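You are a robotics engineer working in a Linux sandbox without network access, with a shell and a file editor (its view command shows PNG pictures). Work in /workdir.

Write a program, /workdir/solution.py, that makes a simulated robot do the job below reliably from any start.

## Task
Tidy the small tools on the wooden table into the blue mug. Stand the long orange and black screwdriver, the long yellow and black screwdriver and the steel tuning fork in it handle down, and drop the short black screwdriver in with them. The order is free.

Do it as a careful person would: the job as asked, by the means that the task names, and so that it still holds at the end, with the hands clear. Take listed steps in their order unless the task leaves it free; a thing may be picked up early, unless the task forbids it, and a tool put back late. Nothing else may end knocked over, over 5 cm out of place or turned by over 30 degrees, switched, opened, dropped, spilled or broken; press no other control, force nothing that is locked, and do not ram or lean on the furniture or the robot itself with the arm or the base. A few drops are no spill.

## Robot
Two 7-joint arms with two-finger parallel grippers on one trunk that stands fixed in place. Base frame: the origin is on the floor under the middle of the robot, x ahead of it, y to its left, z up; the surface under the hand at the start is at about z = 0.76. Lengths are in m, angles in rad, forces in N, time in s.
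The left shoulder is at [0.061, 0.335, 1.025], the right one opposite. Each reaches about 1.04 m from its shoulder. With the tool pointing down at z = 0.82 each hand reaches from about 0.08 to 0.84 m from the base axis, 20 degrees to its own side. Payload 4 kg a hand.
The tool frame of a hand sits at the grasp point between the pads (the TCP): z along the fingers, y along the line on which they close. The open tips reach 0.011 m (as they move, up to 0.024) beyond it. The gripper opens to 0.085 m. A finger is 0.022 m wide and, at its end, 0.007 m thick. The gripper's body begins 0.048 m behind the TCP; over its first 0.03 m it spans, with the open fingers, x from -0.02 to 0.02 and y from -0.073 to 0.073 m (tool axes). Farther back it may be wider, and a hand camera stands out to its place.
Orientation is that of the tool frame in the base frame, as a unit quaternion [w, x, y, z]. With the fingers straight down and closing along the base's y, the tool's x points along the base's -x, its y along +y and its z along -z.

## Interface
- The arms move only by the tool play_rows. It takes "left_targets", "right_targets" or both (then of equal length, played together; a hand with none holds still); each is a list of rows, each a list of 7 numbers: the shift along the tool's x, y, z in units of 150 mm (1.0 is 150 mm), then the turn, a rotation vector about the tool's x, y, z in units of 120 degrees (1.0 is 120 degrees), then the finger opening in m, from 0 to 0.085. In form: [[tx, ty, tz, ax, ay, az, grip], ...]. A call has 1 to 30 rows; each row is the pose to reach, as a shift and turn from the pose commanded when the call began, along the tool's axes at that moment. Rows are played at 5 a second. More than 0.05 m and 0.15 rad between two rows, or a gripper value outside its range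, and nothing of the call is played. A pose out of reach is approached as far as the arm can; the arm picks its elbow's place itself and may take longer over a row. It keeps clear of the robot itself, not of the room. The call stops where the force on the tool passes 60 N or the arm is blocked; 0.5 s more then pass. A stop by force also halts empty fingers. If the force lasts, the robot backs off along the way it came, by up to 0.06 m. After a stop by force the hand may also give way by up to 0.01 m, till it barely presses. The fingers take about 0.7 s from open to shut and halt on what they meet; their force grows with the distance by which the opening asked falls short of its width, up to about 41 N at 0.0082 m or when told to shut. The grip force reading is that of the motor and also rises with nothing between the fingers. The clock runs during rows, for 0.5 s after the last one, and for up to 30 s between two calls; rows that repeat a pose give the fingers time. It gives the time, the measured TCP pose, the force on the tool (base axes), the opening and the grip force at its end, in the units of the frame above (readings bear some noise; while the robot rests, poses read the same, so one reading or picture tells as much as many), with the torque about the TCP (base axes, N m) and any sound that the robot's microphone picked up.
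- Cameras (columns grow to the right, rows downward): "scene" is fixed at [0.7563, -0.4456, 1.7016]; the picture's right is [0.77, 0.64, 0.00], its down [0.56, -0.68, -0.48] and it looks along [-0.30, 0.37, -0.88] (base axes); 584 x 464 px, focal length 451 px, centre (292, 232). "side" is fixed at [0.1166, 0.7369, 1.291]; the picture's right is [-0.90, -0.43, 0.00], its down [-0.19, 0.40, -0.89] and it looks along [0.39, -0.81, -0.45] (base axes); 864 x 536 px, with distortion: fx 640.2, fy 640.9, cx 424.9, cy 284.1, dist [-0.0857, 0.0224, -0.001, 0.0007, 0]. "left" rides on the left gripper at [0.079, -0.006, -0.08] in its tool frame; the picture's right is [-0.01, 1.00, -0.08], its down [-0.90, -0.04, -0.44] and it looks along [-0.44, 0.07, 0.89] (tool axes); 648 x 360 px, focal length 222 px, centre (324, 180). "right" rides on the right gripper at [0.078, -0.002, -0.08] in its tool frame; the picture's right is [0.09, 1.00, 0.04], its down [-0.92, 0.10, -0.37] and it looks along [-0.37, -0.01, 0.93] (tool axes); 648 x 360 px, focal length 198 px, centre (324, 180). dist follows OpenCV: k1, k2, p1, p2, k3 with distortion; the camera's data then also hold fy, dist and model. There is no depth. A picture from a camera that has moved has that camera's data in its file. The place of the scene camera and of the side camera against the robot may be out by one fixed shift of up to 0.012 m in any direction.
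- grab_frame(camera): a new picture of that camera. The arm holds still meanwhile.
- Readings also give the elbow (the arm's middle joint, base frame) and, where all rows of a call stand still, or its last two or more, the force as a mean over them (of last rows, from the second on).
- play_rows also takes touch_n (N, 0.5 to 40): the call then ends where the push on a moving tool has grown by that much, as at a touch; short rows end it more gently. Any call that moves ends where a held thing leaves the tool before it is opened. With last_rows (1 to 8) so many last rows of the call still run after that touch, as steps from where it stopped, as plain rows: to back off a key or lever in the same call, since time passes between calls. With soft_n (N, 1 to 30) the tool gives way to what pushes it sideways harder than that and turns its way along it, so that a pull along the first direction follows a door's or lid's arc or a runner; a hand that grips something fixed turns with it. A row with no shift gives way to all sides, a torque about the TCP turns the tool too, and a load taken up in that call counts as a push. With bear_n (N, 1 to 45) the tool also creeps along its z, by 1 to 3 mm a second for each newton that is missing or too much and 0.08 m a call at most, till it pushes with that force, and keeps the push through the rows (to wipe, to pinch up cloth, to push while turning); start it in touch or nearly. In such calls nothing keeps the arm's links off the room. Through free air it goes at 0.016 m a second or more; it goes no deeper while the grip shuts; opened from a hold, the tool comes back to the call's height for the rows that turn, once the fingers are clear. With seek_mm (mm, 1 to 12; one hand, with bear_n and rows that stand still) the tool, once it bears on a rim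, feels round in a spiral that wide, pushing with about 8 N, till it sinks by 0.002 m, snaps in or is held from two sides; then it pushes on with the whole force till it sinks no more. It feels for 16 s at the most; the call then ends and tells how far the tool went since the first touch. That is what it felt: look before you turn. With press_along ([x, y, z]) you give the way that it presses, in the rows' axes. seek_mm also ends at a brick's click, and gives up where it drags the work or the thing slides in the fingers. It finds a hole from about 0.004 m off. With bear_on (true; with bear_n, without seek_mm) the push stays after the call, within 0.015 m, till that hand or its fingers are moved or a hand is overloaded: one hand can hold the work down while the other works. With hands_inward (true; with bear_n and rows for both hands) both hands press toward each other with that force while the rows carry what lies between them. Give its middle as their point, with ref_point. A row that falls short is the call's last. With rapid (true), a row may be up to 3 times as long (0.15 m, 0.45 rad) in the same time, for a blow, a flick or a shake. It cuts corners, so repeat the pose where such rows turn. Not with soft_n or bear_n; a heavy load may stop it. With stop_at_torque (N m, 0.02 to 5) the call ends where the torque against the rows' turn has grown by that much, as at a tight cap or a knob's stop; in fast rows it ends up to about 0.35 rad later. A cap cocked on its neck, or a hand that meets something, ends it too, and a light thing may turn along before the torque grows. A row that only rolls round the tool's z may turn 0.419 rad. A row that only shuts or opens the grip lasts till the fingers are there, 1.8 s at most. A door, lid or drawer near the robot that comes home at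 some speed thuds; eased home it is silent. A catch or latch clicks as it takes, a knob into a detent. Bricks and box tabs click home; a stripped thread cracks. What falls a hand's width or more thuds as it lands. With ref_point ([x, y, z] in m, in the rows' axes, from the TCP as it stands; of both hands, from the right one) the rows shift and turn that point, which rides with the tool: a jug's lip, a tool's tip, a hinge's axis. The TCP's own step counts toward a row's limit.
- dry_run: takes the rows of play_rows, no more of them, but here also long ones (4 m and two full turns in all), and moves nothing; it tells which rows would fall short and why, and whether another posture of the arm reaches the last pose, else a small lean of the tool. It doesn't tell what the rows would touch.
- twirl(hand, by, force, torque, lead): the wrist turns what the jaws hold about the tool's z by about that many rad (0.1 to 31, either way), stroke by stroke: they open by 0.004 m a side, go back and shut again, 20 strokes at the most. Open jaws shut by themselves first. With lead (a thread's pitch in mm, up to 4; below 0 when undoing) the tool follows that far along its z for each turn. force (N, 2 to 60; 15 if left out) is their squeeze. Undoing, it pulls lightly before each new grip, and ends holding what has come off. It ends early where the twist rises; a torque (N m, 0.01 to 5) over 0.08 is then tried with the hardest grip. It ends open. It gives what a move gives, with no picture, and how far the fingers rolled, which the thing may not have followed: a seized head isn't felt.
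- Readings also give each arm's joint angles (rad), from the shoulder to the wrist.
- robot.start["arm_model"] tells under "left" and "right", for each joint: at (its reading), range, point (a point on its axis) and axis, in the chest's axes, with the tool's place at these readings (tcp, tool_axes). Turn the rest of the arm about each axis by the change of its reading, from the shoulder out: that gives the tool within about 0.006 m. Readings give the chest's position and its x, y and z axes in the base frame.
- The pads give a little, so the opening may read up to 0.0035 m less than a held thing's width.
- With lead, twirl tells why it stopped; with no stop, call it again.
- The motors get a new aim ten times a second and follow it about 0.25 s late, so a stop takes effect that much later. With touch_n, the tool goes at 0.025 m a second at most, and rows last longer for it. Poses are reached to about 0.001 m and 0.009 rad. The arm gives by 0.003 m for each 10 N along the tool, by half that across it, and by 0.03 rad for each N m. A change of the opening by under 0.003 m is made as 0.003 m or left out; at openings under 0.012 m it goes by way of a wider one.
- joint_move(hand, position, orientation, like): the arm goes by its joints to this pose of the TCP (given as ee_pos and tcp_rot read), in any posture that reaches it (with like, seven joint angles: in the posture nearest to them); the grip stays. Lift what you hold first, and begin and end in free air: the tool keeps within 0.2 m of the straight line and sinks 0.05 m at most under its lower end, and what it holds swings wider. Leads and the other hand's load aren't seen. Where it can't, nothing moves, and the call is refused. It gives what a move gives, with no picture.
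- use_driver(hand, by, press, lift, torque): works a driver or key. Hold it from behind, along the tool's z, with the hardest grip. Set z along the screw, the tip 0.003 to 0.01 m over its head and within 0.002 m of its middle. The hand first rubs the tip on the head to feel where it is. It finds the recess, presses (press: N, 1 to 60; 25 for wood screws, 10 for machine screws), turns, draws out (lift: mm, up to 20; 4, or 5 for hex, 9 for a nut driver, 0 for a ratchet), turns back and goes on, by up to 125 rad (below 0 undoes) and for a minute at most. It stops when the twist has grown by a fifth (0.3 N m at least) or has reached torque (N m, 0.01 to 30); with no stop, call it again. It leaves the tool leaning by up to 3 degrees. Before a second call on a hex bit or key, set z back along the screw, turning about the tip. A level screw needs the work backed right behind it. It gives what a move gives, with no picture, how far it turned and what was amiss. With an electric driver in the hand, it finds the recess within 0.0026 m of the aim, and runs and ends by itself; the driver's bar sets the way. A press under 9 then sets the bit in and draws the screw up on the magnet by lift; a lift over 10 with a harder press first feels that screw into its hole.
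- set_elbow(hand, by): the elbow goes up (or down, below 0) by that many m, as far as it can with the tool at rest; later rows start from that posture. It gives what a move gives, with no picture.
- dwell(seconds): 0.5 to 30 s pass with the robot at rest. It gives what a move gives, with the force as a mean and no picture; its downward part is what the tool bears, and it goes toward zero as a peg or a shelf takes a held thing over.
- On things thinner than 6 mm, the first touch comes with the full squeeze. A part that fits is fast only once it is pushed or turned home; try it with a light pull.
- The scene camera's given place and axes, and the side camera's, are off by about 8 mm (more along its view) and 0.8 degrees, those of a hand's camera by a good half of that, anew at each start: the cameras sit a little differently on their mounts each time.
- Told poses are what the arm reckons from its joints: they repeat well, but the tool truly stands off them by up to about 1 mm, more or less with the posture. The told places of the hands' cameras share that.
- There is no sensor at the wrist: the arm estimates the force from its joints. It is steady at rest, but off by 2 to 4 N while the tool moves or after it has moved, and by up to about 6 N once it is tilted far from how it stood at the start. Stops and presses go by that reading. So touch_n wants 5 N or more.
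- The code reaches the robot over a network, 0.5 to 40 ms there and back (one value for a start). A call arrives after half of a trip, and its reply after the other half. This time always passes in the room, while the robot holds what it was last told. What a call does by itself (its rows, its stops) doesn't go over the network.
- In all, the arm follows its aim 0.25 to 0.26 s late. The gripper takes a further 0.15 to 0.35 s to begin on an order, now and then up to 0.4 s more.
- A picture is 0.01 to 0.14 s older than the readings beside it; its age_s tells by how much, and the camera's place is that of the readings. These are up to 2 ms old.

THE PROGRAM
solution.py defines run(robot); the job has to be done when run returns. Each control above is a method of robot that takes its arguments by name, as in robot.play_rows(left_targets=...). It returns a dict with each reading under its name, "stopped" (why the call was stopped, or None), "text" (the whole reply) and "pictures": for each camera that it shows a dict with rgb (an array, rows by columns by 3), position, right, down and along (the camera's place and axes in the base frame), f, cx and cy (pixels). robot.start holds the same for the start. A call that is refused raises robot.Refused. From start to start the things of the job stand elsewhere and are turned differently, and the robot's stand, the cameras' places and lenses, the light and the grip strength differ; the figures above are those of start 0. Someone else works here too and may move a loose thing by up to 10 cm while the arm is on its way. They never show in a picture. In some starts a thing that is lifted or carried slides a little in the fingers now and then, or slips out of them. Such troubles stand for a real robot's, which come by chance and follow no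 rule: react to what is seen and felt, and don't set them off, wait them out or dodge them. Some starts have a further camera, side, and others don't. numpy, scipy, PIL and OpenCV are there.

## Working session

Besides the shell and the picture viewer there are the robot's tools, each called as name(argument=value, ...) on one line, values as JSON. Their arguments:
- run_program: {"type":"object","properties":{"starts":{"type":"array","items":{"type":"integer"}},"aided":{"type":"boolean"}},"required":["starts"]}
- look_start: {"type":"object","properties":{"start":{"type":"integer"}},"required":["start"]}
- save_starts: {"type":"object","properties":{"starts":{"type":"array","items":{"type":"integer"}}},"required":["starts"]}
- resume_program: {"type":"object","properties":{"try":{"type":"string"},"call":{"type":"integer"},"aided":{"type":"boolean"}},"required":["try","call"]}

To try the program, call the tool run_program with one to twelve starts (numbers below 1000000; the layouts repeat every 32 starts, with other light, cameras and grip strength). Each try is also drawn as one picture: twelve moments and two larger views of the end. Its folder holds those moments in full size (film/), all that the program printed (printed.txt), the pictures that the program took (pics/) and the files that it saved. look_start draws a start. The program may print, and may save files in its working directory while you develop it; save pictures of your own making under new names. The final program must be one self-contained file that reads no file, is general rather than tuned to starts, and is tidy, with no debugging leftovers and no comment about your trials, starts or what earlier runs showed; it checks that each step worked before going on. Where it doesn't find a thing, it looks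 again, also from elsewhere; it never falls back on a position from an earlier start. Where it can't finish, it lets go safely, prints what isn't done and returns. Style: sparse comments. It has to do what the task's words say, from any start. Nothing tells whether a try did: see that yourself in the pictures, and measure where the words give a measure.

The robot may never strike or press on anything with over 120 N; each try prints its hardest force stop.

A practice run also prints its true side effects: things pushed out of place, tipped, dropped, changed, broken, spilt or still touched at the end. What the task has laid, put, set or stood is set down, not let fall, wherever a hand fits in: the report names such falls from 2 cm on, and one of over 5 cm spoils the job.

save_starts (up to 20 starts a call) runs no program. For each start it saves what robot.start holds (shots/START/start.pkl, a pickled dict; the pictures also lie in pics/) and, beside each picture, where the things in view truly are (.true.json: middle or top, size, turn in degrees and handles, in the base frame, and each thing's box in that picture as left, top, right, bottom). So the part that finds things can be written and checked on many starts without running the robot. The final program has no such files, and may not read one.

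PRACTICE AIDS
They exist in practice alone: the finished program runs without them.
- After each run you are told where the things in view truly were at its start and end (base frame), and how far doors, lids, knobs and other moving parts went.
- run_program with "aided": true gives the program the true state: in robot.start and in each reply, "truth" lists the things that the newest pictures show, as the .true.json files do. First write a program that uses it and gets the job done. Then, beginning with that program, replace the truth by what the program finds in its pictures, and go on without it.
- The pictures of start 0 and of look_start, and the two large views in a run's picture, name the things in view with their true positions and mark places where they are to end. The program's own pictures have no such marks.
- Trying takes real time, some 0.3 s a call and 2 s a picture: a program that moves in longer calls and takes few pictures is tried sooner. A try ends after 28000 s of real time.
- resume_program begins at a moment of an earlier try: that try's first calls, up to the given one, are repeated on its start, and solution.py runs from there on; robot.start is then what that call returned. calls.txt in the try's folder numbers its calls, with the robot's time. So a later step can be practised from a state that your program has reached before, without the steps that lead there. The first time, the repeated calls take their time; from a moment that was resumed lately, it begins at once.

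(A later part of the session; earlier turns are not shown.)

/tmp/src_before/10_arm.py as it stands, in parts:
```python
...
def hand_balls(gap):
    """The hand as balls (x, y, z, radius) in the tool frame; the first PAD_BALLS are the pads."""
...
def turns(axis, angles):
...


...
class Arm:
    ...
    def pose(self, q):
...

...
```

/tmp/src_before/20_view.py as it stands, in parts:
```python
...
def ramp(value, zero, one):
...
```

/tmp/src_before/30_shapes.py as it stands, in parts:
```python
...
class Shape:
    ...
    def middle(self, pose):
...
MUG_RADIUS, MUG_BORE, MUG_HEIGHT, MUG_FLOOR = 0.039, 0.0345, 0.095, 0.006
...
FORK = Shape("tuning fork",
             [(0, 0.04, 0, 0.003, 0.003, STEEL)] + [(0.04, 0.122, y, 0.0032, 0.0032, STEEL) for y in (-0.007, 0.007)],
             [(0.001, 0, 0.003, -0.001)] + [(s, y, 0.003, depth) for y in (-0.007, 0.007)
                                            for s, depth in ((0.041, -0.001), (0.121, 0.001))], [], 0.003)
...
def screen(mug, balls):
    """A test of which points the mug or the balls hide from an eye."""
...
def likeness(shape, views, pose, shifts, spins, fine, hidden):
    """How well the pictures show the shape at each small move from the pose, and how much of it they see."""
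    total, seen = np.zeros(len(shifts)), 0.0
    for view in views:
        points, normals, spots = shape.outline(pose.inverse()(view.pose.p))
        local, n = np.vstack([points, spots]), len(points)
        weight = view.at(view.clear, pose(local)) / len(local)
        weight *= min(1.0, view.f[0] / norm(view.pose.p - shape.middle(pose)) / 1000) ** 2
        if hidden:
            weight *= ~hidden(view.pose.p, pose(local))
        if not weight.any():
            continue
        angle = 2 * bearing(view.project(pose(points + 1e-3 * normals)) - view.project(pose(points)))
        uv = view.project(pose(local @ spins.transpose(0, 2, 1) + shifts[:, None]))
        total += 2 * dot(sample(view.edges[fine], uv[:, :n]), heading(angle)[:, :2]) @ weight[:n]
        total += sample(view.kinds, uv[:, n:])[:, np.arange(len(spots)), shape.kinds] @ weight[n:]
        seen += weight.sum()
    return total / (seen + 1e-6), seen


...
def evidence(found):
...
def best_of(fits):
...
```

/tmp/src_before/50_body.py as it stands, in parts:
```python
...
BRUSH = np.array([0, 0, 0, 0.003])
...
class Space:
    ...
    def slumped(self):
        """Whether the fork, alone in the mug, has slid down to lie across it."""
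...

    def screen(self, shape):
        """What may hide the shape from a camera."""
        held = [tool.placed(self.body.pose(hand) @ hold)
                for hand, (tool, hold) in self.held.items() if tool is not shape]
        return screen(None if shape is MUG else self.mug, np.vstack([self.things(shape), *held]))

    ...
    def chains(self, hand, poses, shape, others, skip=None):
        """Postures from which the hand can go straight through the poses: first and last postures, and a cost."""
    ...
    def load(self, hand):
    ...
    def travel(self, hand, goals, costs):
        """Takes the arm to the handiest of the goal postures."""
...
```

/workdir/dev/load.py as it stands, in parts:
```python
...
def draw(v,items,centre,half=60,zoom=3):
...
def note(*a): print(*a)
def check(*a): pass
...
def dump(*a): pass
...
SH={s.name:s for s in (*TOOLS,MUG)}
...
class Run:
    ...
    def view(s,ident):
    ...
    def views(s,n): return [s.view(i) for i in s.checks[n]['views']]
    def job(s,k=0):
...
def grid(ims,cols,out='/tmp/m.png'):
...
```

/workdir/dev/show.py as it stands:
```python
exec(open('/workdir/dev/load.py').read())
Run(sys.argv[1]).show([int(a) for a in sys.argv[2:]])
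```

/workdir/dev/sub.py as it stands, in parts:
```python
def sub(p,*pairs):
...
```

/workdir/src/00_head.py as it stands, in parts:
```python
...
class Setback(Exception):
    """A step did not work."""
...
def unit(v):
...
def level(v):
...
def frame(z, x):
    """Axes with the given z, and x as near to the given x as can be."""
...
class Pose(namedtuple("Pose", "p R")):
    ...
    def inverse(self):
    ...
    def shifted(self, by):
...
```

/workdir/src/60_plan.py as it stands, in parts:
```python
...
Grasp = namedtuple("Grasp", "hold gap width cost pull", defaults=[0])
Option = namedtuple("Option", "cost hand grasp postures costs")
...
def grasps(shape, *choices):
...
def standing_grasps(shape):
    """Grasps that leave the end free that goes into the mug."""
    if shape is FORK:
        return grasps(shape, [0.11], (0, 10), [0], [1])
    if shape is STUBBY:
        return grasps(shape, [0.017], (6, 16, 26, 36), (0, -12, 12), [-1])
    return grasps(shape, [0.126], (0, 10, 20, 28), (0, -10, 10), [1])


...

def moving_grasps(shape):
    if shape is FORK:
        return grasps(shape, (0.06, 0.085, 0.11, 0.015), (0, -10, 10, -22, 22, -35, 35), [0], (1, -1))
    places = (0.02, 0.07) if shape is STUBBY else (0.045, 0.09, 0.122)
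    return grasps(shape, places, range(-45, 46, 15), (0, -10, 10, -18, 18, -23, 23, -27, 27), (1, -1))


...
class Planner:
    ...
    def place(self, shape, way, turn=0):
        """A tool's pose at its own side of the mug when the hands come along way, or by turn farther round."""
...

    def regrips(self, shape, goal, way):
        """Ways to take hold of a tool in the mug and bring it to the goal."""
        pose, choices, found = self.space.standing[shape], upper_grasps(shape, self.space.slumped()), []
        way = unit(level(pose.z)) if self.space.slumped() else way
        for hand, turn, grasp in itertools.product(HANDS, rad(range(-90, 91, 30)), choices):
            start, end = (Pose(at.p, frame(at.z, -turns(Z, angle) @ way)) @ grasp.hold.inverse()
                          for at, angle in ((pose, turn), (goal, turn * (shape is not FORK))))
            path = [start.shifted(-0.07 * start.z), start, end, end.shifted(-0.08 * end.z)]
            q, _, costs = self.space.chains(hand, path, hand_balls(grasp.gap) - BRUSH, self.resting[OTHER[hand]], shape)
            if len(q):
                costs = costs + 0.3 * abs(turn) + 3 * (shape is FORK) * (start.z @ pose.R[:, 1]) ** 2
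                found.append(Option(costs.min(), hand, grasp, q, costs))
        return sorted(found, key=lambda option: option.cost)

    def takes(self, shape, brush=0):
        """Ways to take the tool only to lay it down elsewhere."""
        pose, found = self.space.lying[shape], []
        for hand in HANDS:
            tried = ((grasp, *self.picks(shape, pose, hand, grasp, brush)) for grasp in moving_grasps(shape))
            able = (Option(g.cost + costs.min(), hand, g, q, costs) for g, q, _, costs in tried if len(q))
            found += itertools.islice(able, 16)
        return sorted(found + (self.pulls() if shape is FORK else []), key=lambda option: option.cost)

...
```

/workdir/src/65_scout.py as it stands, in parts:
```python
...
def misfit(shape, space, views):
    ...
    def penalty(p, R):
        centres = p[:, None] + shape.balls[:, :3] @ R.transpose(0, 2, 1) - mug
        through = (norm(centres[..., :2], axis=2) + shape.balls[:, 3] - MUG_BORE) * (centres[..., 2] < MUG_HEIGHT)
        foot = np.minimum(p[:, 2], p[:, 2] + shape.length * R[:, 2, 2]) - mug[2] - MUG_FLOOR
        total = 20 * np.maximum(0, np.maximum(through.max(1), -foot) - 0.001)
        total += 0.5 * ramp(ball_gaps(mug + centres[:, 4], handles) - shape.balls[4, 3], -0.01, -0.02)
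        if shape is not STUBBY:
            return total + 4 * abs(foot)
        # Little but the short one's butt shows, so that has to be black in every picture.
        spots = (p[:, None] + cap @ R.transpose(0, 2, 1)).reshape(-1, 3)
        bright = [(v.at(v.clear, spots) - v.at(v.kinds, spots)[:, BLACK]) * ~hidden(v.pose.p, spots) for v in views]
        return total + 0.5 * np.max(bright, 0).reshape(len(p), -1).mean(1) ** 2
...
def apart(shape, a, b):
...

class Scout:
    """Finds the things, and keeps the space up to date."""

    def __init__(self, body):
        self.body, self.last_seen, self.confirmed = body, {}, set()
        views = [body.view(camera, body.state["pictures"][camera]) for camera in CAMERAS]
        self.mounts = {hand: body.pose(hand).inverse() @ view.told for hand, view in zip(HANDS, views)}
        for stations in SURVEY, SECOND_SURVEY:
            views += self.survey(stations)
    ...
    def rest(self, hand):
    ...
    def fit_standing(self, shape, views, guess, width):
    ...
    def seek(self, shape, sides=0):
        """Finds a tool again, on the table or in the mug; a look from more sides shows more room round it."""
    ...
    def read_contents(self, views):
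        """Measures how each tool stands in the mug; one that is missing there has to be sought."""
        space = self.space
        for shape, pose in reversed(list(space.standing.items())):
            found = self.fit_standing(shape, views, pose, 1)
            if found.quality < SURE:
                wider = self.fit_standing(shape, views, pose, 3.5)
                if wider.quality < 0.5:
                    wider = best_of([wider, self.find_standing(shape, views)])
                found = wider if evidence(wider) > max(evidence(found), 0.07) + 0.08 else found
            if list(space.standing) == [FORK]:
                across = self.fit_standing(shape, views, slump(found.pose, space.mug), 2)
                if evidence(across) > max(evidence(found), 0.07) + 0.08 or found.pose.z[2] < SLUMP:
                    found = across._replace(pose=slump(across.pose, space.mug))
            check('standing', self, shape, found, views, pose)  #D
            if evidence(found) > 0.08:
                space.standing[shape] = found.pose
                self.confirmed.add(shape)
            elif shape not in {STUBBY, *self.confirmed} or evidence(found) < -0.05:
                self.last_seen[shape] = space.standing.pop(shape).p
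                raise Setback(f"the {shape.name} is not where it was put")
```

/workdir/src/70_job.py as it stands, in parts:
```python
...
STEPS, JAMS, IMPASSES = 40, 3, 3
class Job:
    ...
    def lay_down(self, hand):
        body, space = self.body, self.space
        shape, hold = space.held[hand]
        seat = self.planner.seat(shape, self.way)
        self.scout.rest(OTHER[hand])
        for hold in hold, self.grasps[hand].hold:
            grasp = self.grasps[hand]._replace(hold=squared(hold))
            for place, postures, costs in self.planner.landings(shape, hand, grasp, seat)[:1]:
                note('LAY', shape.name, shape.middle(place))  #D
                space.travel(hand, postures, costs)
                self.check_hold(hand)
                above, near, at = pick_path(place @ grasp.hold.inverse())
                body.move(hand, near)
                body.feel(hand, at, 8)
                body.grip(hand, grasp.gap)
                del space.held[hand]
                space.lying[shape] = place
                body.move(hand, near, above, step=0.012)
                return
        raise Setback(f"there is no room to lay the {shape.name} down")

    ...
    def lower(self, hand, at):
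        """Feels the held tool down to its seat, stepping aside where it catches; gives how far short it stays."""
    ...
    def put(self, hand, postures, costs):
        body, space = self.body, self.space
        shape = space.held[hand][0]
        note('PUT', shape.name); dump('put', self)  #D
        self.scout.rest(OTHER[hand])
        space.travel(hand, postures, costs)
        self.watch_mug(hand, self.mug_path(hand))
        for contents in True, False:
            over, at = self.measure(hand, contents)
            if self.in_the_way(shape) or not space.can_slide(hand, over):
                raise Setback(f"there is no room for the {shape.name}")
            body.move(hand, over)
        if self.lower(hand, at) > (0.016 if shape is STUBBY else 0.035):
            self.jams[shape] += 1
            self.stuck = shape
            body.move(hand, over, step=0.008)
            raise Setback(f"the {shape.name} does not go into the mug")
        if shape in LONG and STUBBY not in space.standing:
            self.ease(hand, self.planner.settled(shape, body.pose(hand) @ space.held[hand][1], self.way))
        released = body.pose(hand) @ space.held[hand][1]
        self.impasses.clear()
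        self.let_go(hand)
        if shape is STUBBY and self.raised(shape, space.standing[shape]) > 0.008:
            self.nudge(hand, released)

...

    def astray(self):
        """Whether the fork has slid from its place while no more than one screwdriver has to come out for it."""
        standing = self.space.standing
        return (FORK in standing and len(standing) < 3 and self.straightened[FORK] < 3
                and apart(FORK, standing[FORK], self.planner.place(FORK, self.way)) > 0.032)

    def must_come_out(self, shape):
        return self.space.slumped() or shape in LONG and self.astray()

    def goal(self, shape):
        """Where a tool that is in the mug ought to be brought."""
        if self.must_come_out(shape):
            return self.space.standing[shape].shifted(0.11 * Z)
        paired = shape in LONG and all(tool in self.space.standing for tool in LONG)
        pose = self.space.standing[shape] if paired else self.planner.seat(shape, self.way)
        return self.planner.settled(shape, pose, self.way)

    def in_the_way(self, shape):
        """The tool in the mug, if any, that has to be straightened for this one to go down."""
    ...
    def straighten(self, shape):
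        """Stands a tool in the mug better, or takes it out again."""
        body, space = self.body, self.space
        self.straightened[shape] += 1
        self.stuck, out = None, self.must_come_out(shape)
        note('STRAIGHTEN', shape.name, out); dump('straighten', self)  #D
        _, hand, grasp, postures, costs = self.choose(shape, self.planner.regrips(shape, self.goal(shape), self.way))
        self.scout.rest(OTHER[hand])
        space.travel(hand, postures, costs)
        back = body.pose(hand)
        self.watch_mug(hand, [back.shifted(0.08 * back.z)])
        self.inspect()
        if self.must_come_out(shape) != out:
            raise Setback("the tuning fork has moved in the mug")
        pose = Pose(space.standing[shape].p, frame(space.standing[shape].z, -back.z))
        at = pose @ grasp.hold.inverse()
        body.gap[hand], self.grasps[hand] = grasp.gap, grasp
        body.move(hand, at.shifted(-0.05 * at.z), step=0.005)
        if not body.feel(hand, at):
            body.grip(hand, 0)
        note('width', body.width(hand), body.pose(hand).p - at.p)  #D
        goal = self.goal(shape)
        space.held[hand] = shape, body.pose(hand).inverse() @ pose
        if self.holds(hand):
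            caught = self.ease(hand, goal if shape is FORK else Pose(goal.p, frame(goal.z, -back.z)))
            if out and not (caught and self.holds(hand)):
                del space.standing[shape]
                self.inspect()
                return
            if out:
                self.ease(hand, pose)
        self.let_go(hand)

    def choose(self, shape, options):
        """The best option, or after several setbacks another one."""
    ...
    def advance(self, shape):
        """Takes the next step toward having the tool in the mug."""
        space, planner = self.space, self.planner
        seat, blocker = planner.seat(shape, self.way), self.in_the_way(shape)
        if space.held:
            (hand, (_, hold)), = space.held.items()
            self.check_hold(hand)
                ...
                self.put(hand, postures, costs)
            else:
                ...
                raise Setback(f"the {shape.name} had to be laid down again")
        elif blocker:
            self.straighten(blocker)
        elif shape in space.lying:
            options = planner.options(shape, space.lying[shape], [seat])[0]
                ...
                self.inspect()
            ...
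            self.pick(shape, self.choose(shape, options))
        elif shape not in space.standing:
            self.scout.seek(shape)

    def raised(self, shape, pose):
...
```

View /tmp/m.png

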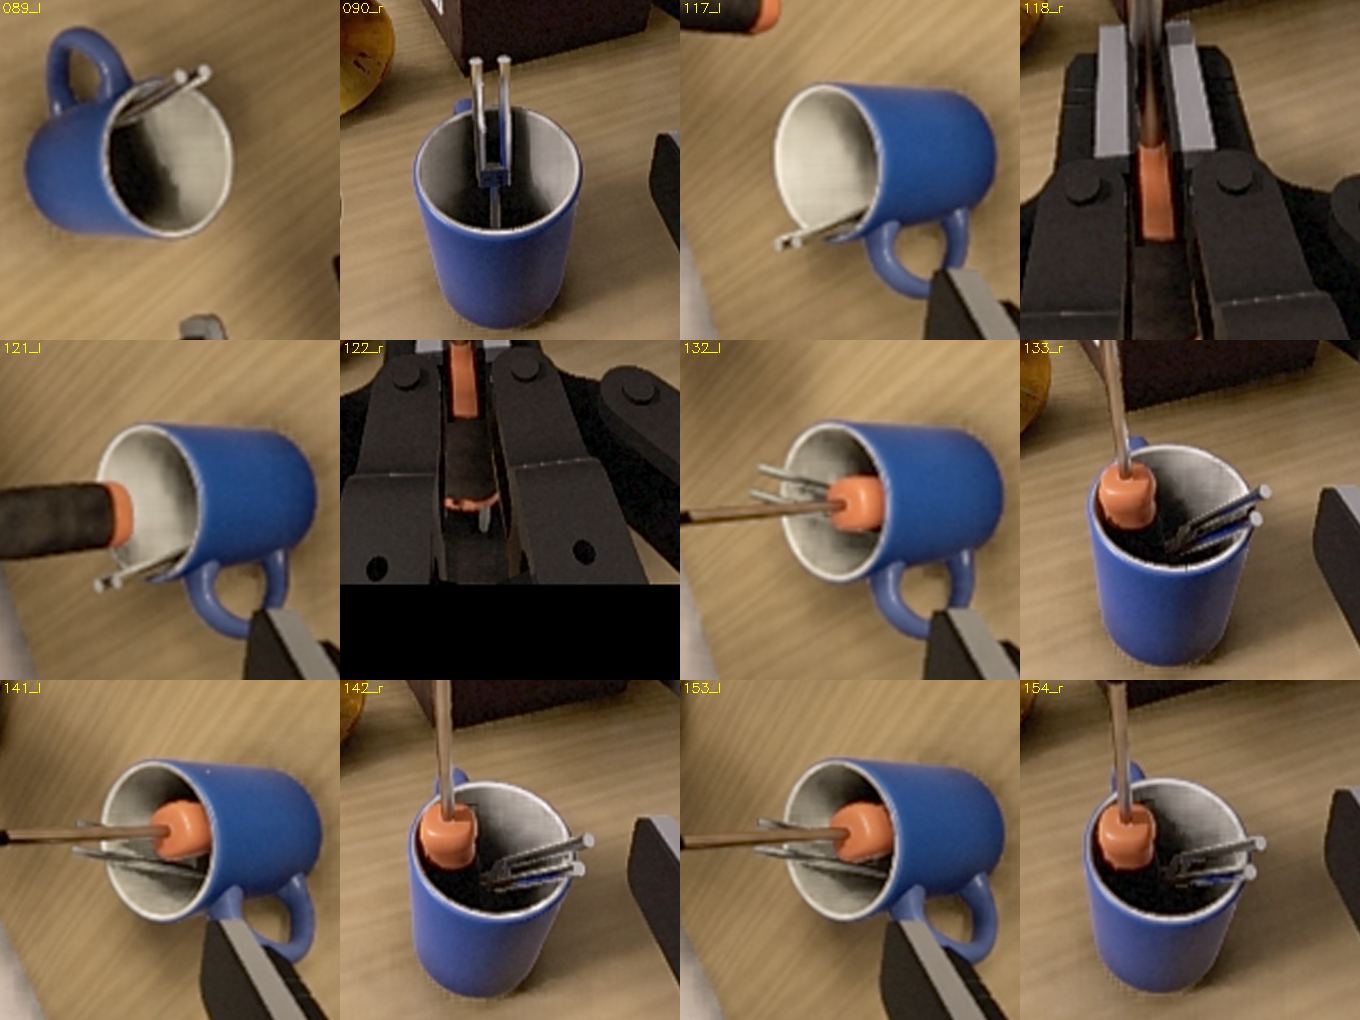

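```bash
cd /workdir && cp -r src /tmp/src_047 && sed -n 1,50p src/10_arm.py && grep -n "slump\|SLUMP" src/*.py && cat dev/t_slump2.py
```

```text
# ---------------------------------------------------------------- the robot's shape


def fingertip(gap):
    """How far the fingertips reach beyond the TCP at this opening."""
    return np.sqrt(0.057 ** 2 - (gap / 2 - 0.0055) ** 2) - 0.033


def hand_balls(gap):
    """The hand as balls (x, y, z, radius) in the tool frame; the first PAD_BALLS are the pads."""
    tip, half = fingertip(gap), gap / 2
    pad = [(x, half + 0.0035, tip - 0.004, 0.004) for x in (-0.007, 0, 0.007)]
    pad += [(x, half + r - 0.001, tip - back, r) for x in (-0.005, 0.005)
            for back, r in ((0.011, 0.006), (0.02, 0.007), (0.03, 0.008))]
    knuckle = 0.05 + 0.15 * gap
    links = [(x, y, z, r) for x in (-0.007, 0.007) for y, z, r in (
        (half + 0.014, tip - 0.045, 0.011), (half + 0.02, tip - 0.058, 0.013),
        ((half + 0.024 + knuckle) / 2, tip / 2 - 0.065, 0.014), (knuckle, -0.073, 0.014),
        (half / 2 + 0.01, tip / 2 - 0.064, 0.015), (0.034, -0.088, 0.018))]
    both = [(x, s * y, z, r) for part in (pad, links) for s in (1, -1) for x, y, z, r in part]
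    body = [(0, 0, -0.1, 0.038), (0, 0, -0.135, 0.042), (0, 0, -0.175, 0.048), (0, 0, -0.22, 0.048),
            (0, 0, -0.265, 0.052), (0, 0, -0.31, 0.062), (0.05, 0, -0.12, 0.016), (0.08, 0, -0.099, 0.026)]
    body += [(-0.036, y, z, 0.024) for y in (-0.012, 0.012) for z in (-0.095, -0.12)]
    body += [(x, y, -0.088, 0.02) for x in (-0.016, 0.016) for y in (-0.012, 0.012)]
    body += [(0.064, y, -0.158, 0.023) for y in (-0.029, 0, 0.029)]
    return np.array(both + body)


PAD_BALLS = 18


def turns(axis, angles):
    cross = np.cross(np.eye(3), axis)
    a = np.asarray(angles, float)[..., None, None]
    return np.eye(3) + np.sin(a) * cross + (1 - np.cos(a)) * (cross @ cross)


def joint_step(J, miss):
    step = J @ np.linalg.solve(J.transpose(0, 2, 1) @ J + 1e-4 * np.eye(J.shape[2]), miss[..., None])
    return np.clip(step[..., 0], -0.2, 0.2)


class Arm:
    """Kinematics for many postures at once."""

    def __init__(self, model, chest):
        self.low, self.high = np.array(model["range"]).T
        self.axes = unit(np.array(model["axis"]) @ chest.R.T)
        self.points = chest(np.array(model["point"]))
        self.tool = chest @ Pose(np.array(model["tcp"]), rot(rotvec(np.array(model["tool_axes"]).T)))
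src/50_body.py:87:SLUMP = np.cos(rad(24))
src/50_body.py:108:    def slumped(self):
src/50_body.py:110:        return list(self.standing) == [FORK] and self.standing[FORK].z[2] < SLUMP
src/50_body.py:122:        if self.slumped():
src/60_plan.py:38:def upper_grasps(shape, slumped):
src/60_plan.py:39:    """Grasps on a tool that stands in the mug; a slumped one has to be taken below the rim."""
src/60_plan.py:40:    place, width = (0.076 if slumped else 0.115 if shape is FORK else 0.16), standing_grasps(shape)[0].width
src/60_plan.py:41:    axes = (frame(-np.cos(tilt) * X - np.sin(tilt) * Z, Z) for tilt in rad([30, 38, 46] if slumped else [0, 15, 30]))
src/60_plan.py:42:    gap = width + (0.009 if slumped else 0.014)
src/60_plan.py:184:        pose, choices, found = self.space.standing[shape], upper_grasps(shape, self.space.slumped()), []
src/60_plan.py:185:        way = unit(level(pose.z)) if self.space.slumped() else way
src/65_scout.py:37:def slump(pose, mug):
src/65_scout.py:222:                across = self.fit_standing(shape, views, slump(found.pose, space.mug), 2)
src/65_scout.py:223:                if evidence(across) > max(evidence(found), 0.07) + 0.08 or found.pose.z[2] < SLUMP:
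src/65_scout.py:224:                    found = across._replace(pose=slump(across.pose, space.mug))
src/70_job.py:210:        return self.space.slumped() or shape in LONG and self.astray()
exec(open('/workdir/dev/load.py').read())
for name in '037_start323 037_start38 037_start53 037_start59'.split():
    r=Run(name); n=[n for n,c in r.checks.items() if c['tag']=='standing' and c['shape']==FORK.name and len(c['standing'])==1][0]
    c=r.checks[n]; j=r.job(0); sp=j.space; sp.mug=c['mug']; sp.standing={FORK:Pose(*c['guess'])}; sp.held={}; del sp.lying[FORK]
    j.scout.read_contents(r.views(n)); P=sp.standing[FORK]; W=frame(Z,j.way)
    print(name,sp.slumped(),(P.p-sp.mug)@W,P.z@W,P.R[:,1]@W,j.in_the_way(ORANGE_DRIVER).name)
    for o in j.planner.regrips(FORK,j.goal(FORK),j.way)[:5]:
        H=j.body.arms[o.hand].pose(o.postures[0]); print('  ',o.hand,round(o.cost,2),H.z@W,o.grasp.hold.inverse().z)
    for g in upper_grasps(FORK,True):
        H=P@g.hold.inverse(); b=hand_balls(g.gap)-BRUSH; d=sp.gaps(H(b[:,:3]),FORK)-b[:,3]; print('    ',d.min().round(4),b[d.argmin()],(H(b[d.argmin(),:3])-sp.mug)@W)
```

```bash
cd /workdir && python3 dev/show.py 047_start38 37 39 41 && cp /tmp/m.png /tmp/a.png && python3 dev/show.py 047_start59 27 29 31 33 && python3 -c "
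import cv2,numpy as np
cv2.imwrite('/tmp/m.png',np.vstack([cv2.imread('/tmp/a.png'),cv2.imread('/tmp/m.png')]))"
```

```text
(no output)
```

View /tmp/m.png

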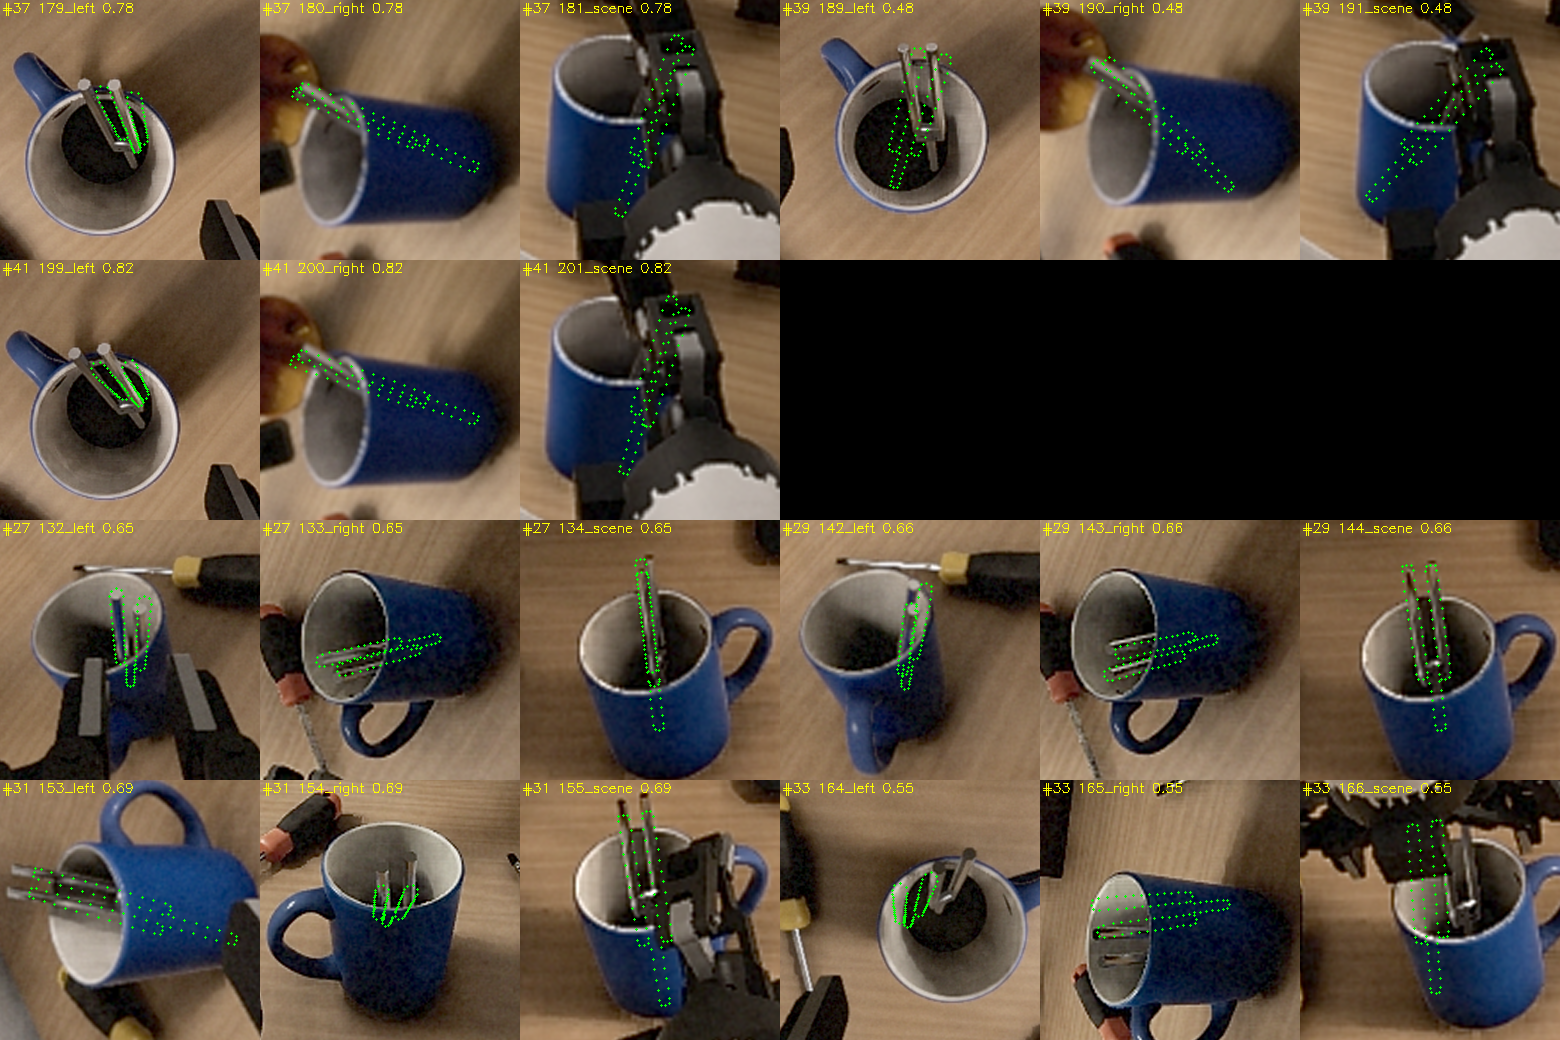

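```bash
cd /workdir && cat > dev/t_forkfit.py <<'E'
exec(open('/workdir/dev/load.py').read())
from multiprocessing import Pool
def one(name):
    r=Run(name); out=[]; last=None
    if not r.states: return name,out
    j=r.job(0); sp=j.space; sp.lying={}; prev=None
    for n,c in r.checks.items():
        if c['tag']=='standing' and c['shape']==FORK.name and len(c['standing'])<3 and 'tuning fork' in c['truth']:
            T=np.array(c['truth']['tuning fork']['centre'])
            sp.mug=c['mug']; sp.standing={SH[k]:Pose(*v) for k,v in c['standing'].items()}; sp.held={}
            if last is not None and norm(T-last)<.002: sp.standing[FORK]=prev
            last=T
            try: j.scout.read_contents(r.views(n))
            except Setback: pass
            prev=sp.standing.get(FORK,Pose(*c['guess']))
            out.append((n,round(1000*norm(FORK.middle(prev)-T)),round(1000*apart(FORK,prev,j.planner.place(FORK,j.way)))))
    return name,out
names=[d.split('/')[-1] for a in sys.argv[1:] for d in sorted(glob.glob(f'/workdir/runs/{a}*'))]
E=[]
for name,out in Pool(4).map(one,names):
    print(name,' '.join(f'{n}:{e}'+('*' if a>32 else '') for n,e,a in out),'| max off',max([a for *_,a in out],default=0)); E+=[e for _,e,_ in out]
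print(len(E),np.mean(E).round(2),(np.array(E)>6).sum())
E
nproc; export OMP_NUM_THREADS=1; time python3 dev/t_forkfit.py 036 037 038 047
```

```text
2
036_start323 9:2* 15:2* 17:3* 19:2* 25:2* 27:1* 35:4* 40:16 66:21 72:22 | max off 45
036_start38 9:2* 15:2* 20:21 27:21 | max off 46
036_start53 17:3* 23:3* 25:2* 27:3* 29:3* 31:3* 37:3* 48:4* 59:4* 64:19 82:19 91:15 100:23 106:35* 109:35* 112:5 119:6 125:1* 128:1* 131:2* 145:3* | max off 45
036_start59 9:2* 11:3* 13:3* 15:3* 23:2* 28:9 31:10 34:4* 41:3* | max off 45
037_start323 9:1* 15:1* 20:12 35:12 40:11* 72:13 77:16 80:16 87:15 | max off 45
037_start38 9:1* 15:1* 20:11 27:11 32:5* 35:8 42:8* 47:10 50:8 57:8 66:6 | max off 46
037_start53 12:2* 22:2* 27:16 37:29* 40:29* 43:4* 54:5* | max off 69
037_start59 12:3* 18:3* 33:16 36:15 39:15 46:16 49:17 52:16 63:15 | max off 46
038_start323 9:1* 11:0* | max off 46
038_start38 9:1* 15:1* 17:1* 26:4 32:2 37:3 44:2 | max off 44
038_start53 21:1* 27:2* 32:3* 35:4* 38:4* 48:6 53:3 56:4 67:6 | max off 45
038_start59 9:2* 11:1* 25:3 31:4 36:3 43:4 | max off 45
047_start202 9:2* 18:1* 25:3* 27:2* 29:3* 31:3* 33:3* 35:4* 80:4* 85:5* 90:6* 98:7* 103:5 106:5 | max off 46
047_start323 13:2* 19:2* 25:4* 28:5* 30:4* 32:4* 47:1 53:3 58:2 65:1 | max off 46
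047_start38 9:1* 15:1* 21:2* 24:2* 30:6* 33:6* 35:12* 37:8* 39:9* 41:8* 47:10* 52:5* 59:4* 64:8* 67:11* 74:8 | max off 45
047_start454 13:6* 19:12* 24:9* 27:12* 30:12* 33:13* 35:10* 37:6* 39:6* 41:7* 43:9 53:8 58:10 65:10 | max off 62
047_start53 26:2* 42:7* 47:8* 50:2* 52:12 54:5* 57:11* 59:11* 61:15* 63:15* 67:12* 70:1* 81:2* | max off 53
047_start59 9:5* 15:4* 20:5* 23:2* 25:4* 27:3* 29:9* 31:4* 33:6* 43:2* 48:2* 55:2* 58:3* 61:3* 68:4* | max off 74
186 6.81 66
real	1m26.852s
user	2m41.787s
sys	0m2.809s
```

```bash
cd /workdir && sed -i 's/Pool(4)/Pool(2)/' dev/t_forkfit.py && python3 - <<'E'
exec(open('dev/sub.py').read())
sub('src/30_shapes.py',
('''        if hidden:
            weight *= ~hidden''','''        if shape is FORK:
            # Seen end on, its outline shrinks onto any one edge.
            weight *= ramp(norm(np.cross(pose.z, unit(view.pose.p - shape.middle(pose)))), 0.1, 0.5)
        if hidden:
            weight *= ~hidden'''))
sub('src/65_scout.py',
(('def slump(pose, mug):','class Scout'),'''def slumps(pose, mug):
    """Poses in which the fork crosses the rim at the same place, but with its foot slid away."""
    out = unit(level(pose(0.1 * Z) - mug))
    feet = mug + 0.009 * Z + 0.028 * turns(Z, rad([100, 140, 180, 220, 260])) @ out
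    return [Pose(foot, frame(mug + 0.029 * out + MUG_HEIGHT * Z - foot, -out)) for foot in feet]


'''),
(('            if list(space.standing) == [FORK]:',"            check('standing'"),'''            if shape is FORK and len(space.standing) < 3:
                across = best_of(self.fit_standing(shape, views, guess, 2) for guess in slumps(found.pose, space.mug))
                found = across if evidence(across) > max(evidence(found), 0.07) + 0.08 else found
'''))
E
export OMP_NUM_THREADS=1; time python3 dev/t_forkfit.py 036 037 038 047
```

```text
036_start323 9:6* 15:6* 17:6* 19:9 25:5* 27:2* 35:14* 40:9* 66:7 72:8* | max off 49
036_start38 9:4* 15:5* 20:8* 27:5* | max off 39
036_start53 17:1* 23:4* 25:3* 27:1* 29:2* 31:3* 37:4* 48:15* 59:12* 64:3* 82:2* 91:19* 100:23 106:4* 109:3* 112:9 119:9 125:1* 128:1* 131:2* 145:3* | max off 47
036_start59 9:4* 11:2* 13:2* 15:1* 23:3* 28:9 31:2* 34:4 41:3 | max off 45
037_start323 9:7 15:6* 20:6* 35:6* 40:8* 72:13 77:13 80:7* 87:7 | max off 35
037_start38 9:4* 15:3* 20:8* 27:5* 32:4* 35:8 42:8* 47:3* 50:5* 57:6* 66:6 | max off 41
037_start53 12:7* 22:8 27:9* 37:11* 40:6* 43:4* 54:7* | max off 39
037_start59 12:5* 18:3* 33:14 36:6* 39:4* 46:6* 49:8 52:8 63:11 | max off 43
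038_start323 9:7* 11:12 | max off 35
038_start38 9:7 15:1* 17:1* 26:2 32:2 37:2 44:3 | max off 45
038_start53 21:4* 27:3* 32:3* 35:4* 38:4* 48:6 53:1* 56:4 67:6 | max off 38
038_start59 9:3* 11:2* 25:3 31:4 36:3 43:3 | max off 45
047_start202 9:7 18:4* 25:3* 27:5* 29:5* 31:4* 33:4* 35:5* 80:5* 85:4 90:4* 98:4 103:5 106:5 | max off 40
047_start323 13:9* 19:8* 25:4* 28:4* 30:3* 32:1* 47:2 53:3 58:2 65:2 | max off 46
047_start38 9:4* 15:4* 21:4* 24:8* 30:6* 33:5* 35:4* 37:8* 39:8* 41:8* 47:8* 52:5* 59:3* 64:7* 67:11* 74:9* | max off 48
047_start454 13:6* 19:10* 24:8* 27:9* 30:9* 33:9* 35:10* 37:6* 39:7* 41:7* 43:1 53:5 58:9 65:10 | max off 55
047_start53 26:2* 42:7* 47:8* 50:3* 52:12 54:6* 57:23 59:7* 61:6* 63:7* 67:5* 70:5* 81:2* | max off 53
047_start59 9:5* 15:4* 20:5* 23:2* 25:3* 27:3* 29:2* 31:3* 33:7* 43:3* 48:2* 55:2* 58:2* 61:3* 68:4* | max off 72
186 5.6 62
real	2m25.641s
user	4m33.721s
sys	0m1.770s
```

```bash
cd /workdir && cat > dev/t_forkshow.py <<'E'
exec(open('/workdir/dev/load.py').read())
ims=[]
for name,ns in (('038_start323',(9,11)),('047_start38',(35,37,41)),('047_start323',(13,30)),('047_start454',(35,37,41)),('047_start53',(52,57)),('047_start59',(31,33))):
    r=Run(name); j=r.job(0); sp=j.space; sp.lying={}
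    for n in ns:
        c=r.checks[n]; sp.mug=c['mug']; sp.standing={SH[k]:Pose(*v) for k,v in c['standing'].items()}; sp.held={}
        V=r.views(n); j.scout.read_contents(V); P=sp.standing[FORK]; T=np.array(c['truth']['tuning fork']['centre']); q=likeness(FORK,V,P,np.zeros((1,3)),np.eye(3)[None],True,sp.screen(FORK))
        for v in V[:2]:
            m=sp.mug+.08*Z; h=.055*v.f[0]/norm(v.pose.p-m); im=cv2.resize(draw(v,[(FORK,P,(0,255,0))],m,h,120/h),(240,240))
            cv2.putText(im,f"{name[9:]}#{n} e{norm(FORK.middle(P)-T)*1000:.0f} q{q[0][0]:.2f} s{q[1]:.2f}",(2,12),0,.45,(0,255,255)); ims.append(im)
grid(ims,6)
E
python3 dev/t_forkshow.py
```

```text
(no output)
```

View /tmp/m.png

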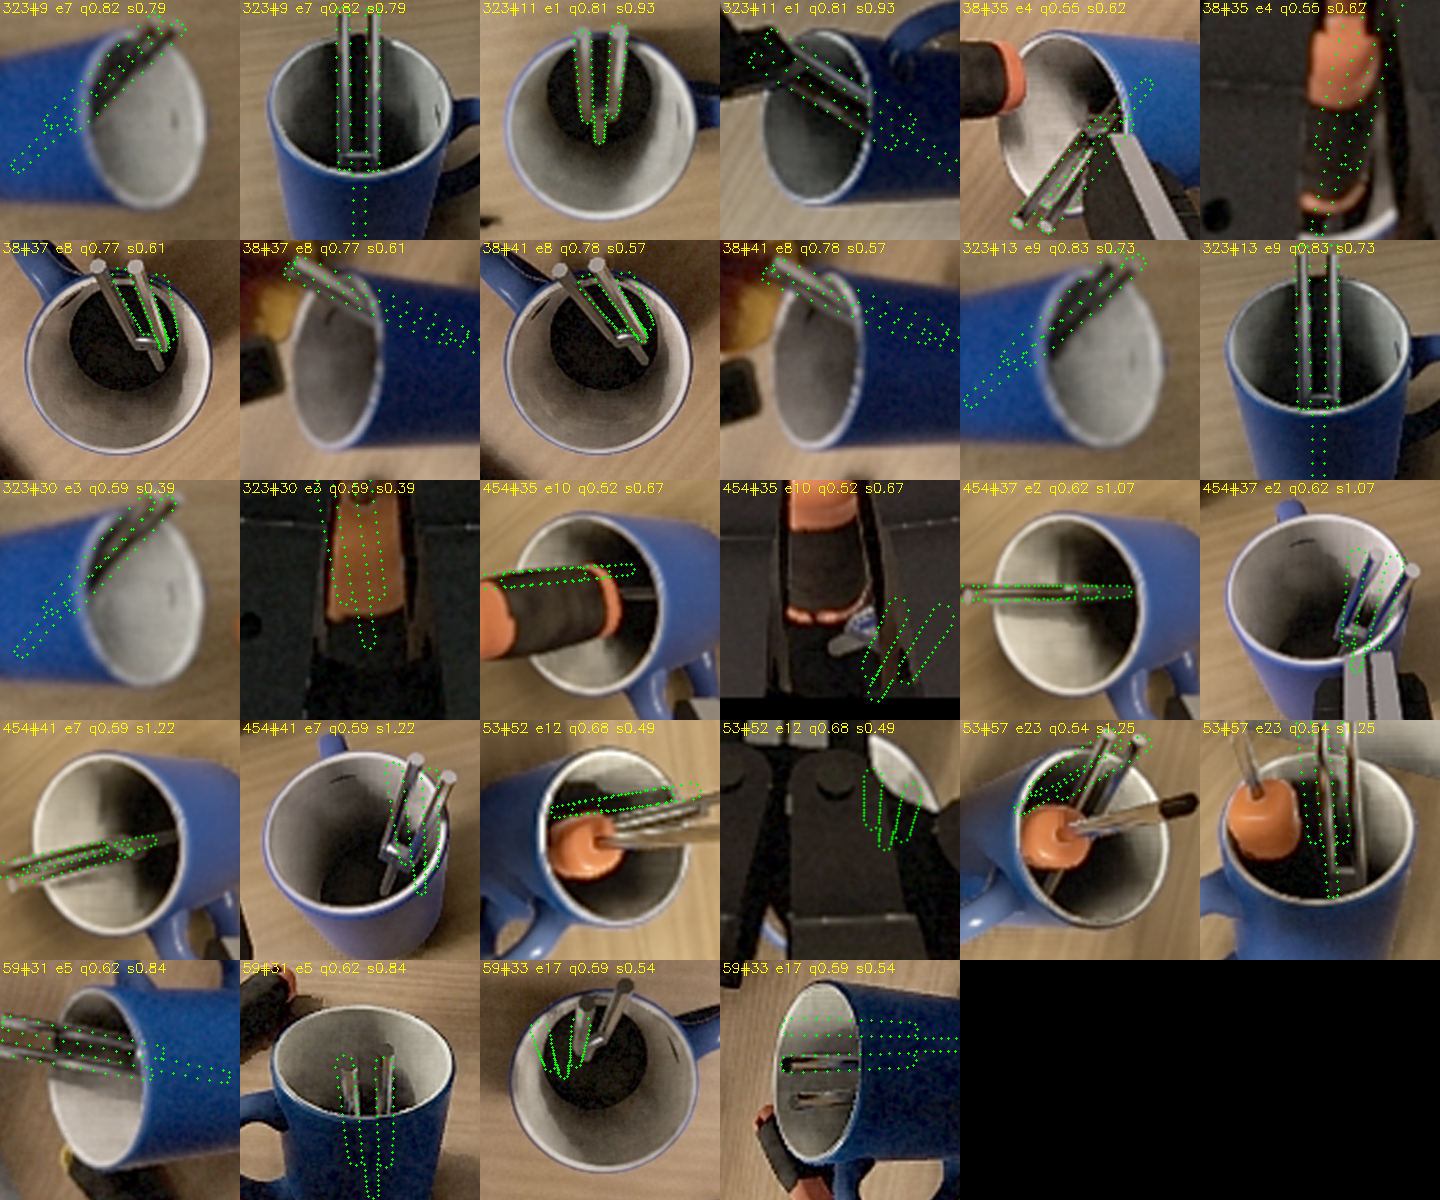

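```bash
cd /workdir && python3 - <<'E'
exec(open('dev/sub.py').read())
sub('src/50_body.py',
('SLUMP = np.cos(rad(24))\n',''),
(('    def slumped(self):','    def screen('),''),
('''        if self.slumped():
            out = np.maximum(out, MUG_BORE - MUG_RADIUS - out)
''',''))
sub('src/60_plan.py',
(('def upper_grasps(','def moving_grasps'),'''def upper_grasp(shape, place, tilt, play, up=1):
    """A pinch near the top of a tool that stands in the mug."""
    R, width = frame(-np.cos(rad(tilt)) * X - np.sin(rad(tilt)) * Z, up * Z), standing_grasps(shape)[0].width
    return Grasp(Pose(place * Z - 0.016 * R[:, 2], R).inverse(), width + play, width, 0)


'''),
(('    def regrips(','    def takes('),'''    def regrips(self, shape, pose, goal, way):
        """Ways to take hold of a tool in the mug and bring it from the pose to the goal."""
        if shape is FORK and goal.p[2] > self.space.mug[2] + MUG_HEIGHT:
            # Fingers that sweep together just over the rim catch the fork however it leans.
            choices = [(upper_grasp(shape, place, tilt, 0.03, up), pose.R[:, 0], goal.R[:, 0], 2 - tilt / 35)
                       for place, tilt in ((0.107, 69), (0.111, 50)) for up in (1, -1)]
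        else:
            sides = [(-turns(Z, turn) @ way, 0.3 * abs(turn)) for turn in rad(range(-90, 91, 30))]
            choices = [(upper_grasp(shape, 0.115, tilt, 0.014), side, -way, cost + 3 * (side @ pose.R[:, 1]) ** 2)
                       if shape is FORK else (upper_grasp(shape, 0.16, tilt, 0.014), side, side, cost)
                       for side, cost in sides for tilt in (0, 15, 30)]
        found = []
        for hand, (grasp, first, last, cost) in itertools.product(HANDS, choices):
            start, end = (Pose(at.p, frame(at.z, x)) @ grasp.hold.inverse() for at, x in ((pose, first), (goal, last)))
            path = [start.shifted(-0.07 * start.z), start, end, end.shifted(-0.08 * end.z)]
            q, _, costs = self.space.chains(hand, path, hand_balls(grasp.gap) - BRUSH, self.resting[OTHER[hand]], shape)
            if len(q):
                found.append(Option(cost + costs.min(), hand, grasp, q, costs))
        return sorted(found, key=lambda option: option.cost)

'''))
sub('src/70_job.py',
(('    def astray(self):','        paired ='),'''    def astray(self):
        """Whether the fork has left its place, or jams the others, while at most one has to come out for it."""
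        standing, tries = self.space.standing, self.straightened[FORK]
        if FORK not in standing or len(standing) > 2 or tries > 2:
            return False
        jamming = sum(self.jams[tool] for tool in LONG) >= len(standing) and not tries
        return jamming or apart(FORK, standing[FORK], self.planner.place(FORK, self.way)) > 0.028

    def stance(self, shape, out):
        """How a tool is taken to stand; of a fork astray, pictures tell only where it crosses the rim."""
        pose, mug = self.space.standing[shape], self.space.mug
        return leant(pose, mug, 0.005, 180) if out and shape is FORK else pose

    def goal(self, shape, out=False):
        """Where a tool that is in the mug ought to be brought."""
        if out:
            return self.stance(shape, out).shifted(0.115 * Z)
'''),
(('        self.straightened[shape] += 1','        self.scout.rest(OTHER[hand])\n        space.travel(hand, postures, costs)\n        back'),'''        self.stuck, out = None, self.astray()
        self.straightened[shape] += 1
        note('STRAIGHTEN', shape.name, out); dump('straighten', self)  #D
        options = self.planner.regrips(shape, self.stance(shape, out), self.goal(shape, out), self.way)
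        _, hand, grasp, postures, costs = self.choose(shape, options)
'''),
('''        if self.must_come_out(shape) != out:
            raise Setback("the tuning fork has moved in the mug")
        pose = Pose(space.standing[shape].p, frame(space.standing[shape].z, -back.z))
''','''        pose, goal = self.stance(shape, out), self.goal(shape, out)
        pose = Pose(pose.p, frame(pose.z, -back.z))
'''),
('''        goal = self.goal(shape)
        space.held''','''        if shape is FORK and 0.004 < body.width(hand) < grasp.width:
            self.grasps[hand] = grasp._replace(width=body.width(hand))
        space.held'''),
('goal if shape is FORK else Pose(goal.p','goal if shape is FORK and not out else Pose(goal.p'),
('''        if self.lower(hand, at) > (0.016 if shape is STUBBY else 0.035):''','''        if self.lower(hand, at) > (0.035 if shape is not STUBBY and self.jams[shape] == JAMS - 1 else 0.016):'''),
('''        elif blocker:
            self.straighten(blocker)
''','''        elif shape not in space.lying and shape not in space.standing:
            self.scout.seek(shape)
        elif blocker:
            self.straighten(blocker)
'''),
('''        elif shape not in space.standing:
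            self.scout.seek(shape)
''',''),
)
sub('src/65_scout.py',
(('def slumps(pose, mug):','class Scout'),'''def leant(pose, mug, distance, turn):
    """A pose in which the fork crosses the rim where it does now, with its foot at that distance and turn from it."""
    out = unit(level(pose(0.1 * Z) - mug))
    foot = mug + Z * MUG_FLOOR + distance * (turns(Z, rad(turn)) @ out + 0.1 * Z)
    return Pose(foot, frame(mug + 0.029 * out + Z * MUG_HEIGHT - foot, -out))


'''),
('''                across = best_of(self.fit_standing(shape, views, guess, 2) for guess in slumps(found.pose, space.mug))
''','''                slumps = (leant(found.pose, space.mug, 0.028, turn) for turn in (135, 180, 225))
                across = best_of(self.fit_standing(shape, views, guess, 1) for guess in slumps)
'''),
('''            return total + 4 * abs(foot)''','''            return total + np.minimum(4 * abs(foot), 0.05)'''))
E
sed -i 's/a>32/a>28/' dev/t_forkfit.py; export OMP_NUM_THREADS=1; time python3 dev/t_forkfit.py 036 037 038 047 | cut -c1-170; python3 dev/t_forkfit.py 027 029 040 041 046
```

```text
036_start323 9:7* 15:7* 17:6* 19:9* 25:5* 27:2* 35:14* 40:18* 66:18 72:8* | max off 49
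036_start38 9:4* 15:5* 20:8* 27:4* | max off 41
036_start53 17:13 23:13* 25:15* 27:1* 29:2* 31:3* 37:4* 48:14* 59:18* 64:6* 82:6* 91:19* 100:22* 106:5* 109:5* 112:11* 119:9* 125:1* 128:1* 131:2* 145:3* | max off 44
036_start59 9:4* 11:2* 13:2* 15:1* 23:3* 28:9 31:10* 34:4* 41:4* | max off 45
037_start323 9:7* 15:7* 20:8* 35:8* 40:8* 72:8* 77:9* 80:9* 87:9* | max off 44
037_start38 9:4* 15:3* 20:4* 27:3* 32:4* 35:8* 42:8* 47:9 50:8* 57:8* 66:6* | max off 41
037_start53 12:7* 22:7* 27:17 37:15 40:17 43:4* 54:7* | max off 37
037_start59 12:5* 18:3* 33:16 36:4* 39:8* 46:7* 49:7* 52:6* 63:7 | max off 43
038_start323 9:5* 11:1* | max off 45
038_start38 9:3* 15:7* 17:8* 26:4 32:2 37:3 44:2 | max off 41
038_start53 21:4* 27:3* 32:3* 35:4* 38:4* 48:6* 53:3* 56:5* 67:6* | max off 38
038_start59 9:7* 11:2* 25:3 31:4 36:3 43:4 | max off 45
047_start202 9:6* 18:6* 25:3* 27:5* 29:5* 31:4* 33:4* 35:5* 80:5* 85:4* 90:4* 98:4* 103:5 106:5 | max off 42
047_start323 13:8* 19:8* 25:4* 28:6* 30:3* 32:2* 47:2 53:2 58:1 65:2 | max off 41
047_start38 9:8* 15:10* 21:3* 24:8* 30:6* 33:6* 35:4* 37:7* 39:6* 41:8* 47:8* 52:14* 59:14* 64:11* 67:11* 74:9* | max off 47
047_start454 13:6* 19:12* 24:9* 27:9* 30:9* 33:11* 35:10* 37:6* 39:7* 41:7* 43:8* 53:8 58:9* 65:10* | max off 55
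047_start53 26:2* 42:7* 47:7* 50:3* 52:12* 54:6* 57:2* 59:6* 61:4* 63:5* 67:1* 70:1* 81:2* | max off 53
047_start59 9:5* 15:4* 20:5* 23:3* 25:3* 27:3* 29:2* 31:3* 33:6* 43:2* 48:2* 55:2* 58:2* 61:5* 68:4* | max off 73
186 6.26 75
027_start30 14:1 27:6 32:4 42:6 | max off 10
029_start52 9:2 15:3 20:3 32:3 | max off 9
029_start53 13:2 23:4 28:4 38:4 | max off 9
029_start54 9:1 15:3 20:4 39:4 | max off 10
029_start55 9:3 15:4 20:6 30:6 | max off 15
029_start56 9:1 15:4 20:2 27:6 | max off 10
029_start57 9:3 18:2 23:3 30:5 | max off 8
029_start58 9:4 15:5 20:1 33:5 | max off 12
029_start59 9:2 17:3 22:1 29:1 | max off 5
029_start60 9:4 15:3 20:3 31:5 | max off 8
029_start61 12:3 18:5 23:5 33:4 | max off 11
029_start62 16:3 25:4 30:2 40:2 | max off 6
029_start63 12:4 18:6 23:1 30:4 | max off 10
040_start207 24:1 30:2 35:2 42:4 | max off 10
041_start202 16:3 487:5 492:4 | max off 10
041_start207 15:2 36:2 41:4 48:3 | max off 8
041_start208 14:3 43:2 48:3 55:1 | max off 8
046_start407 9:2 15:4 20:3 30:3 | max off 6
046_start454 12:1 22:2 27:1 34:1 | max off 7
75 3.16 0
real	1m51.041s
user	3m26.883s
sys	0m1.738s
```

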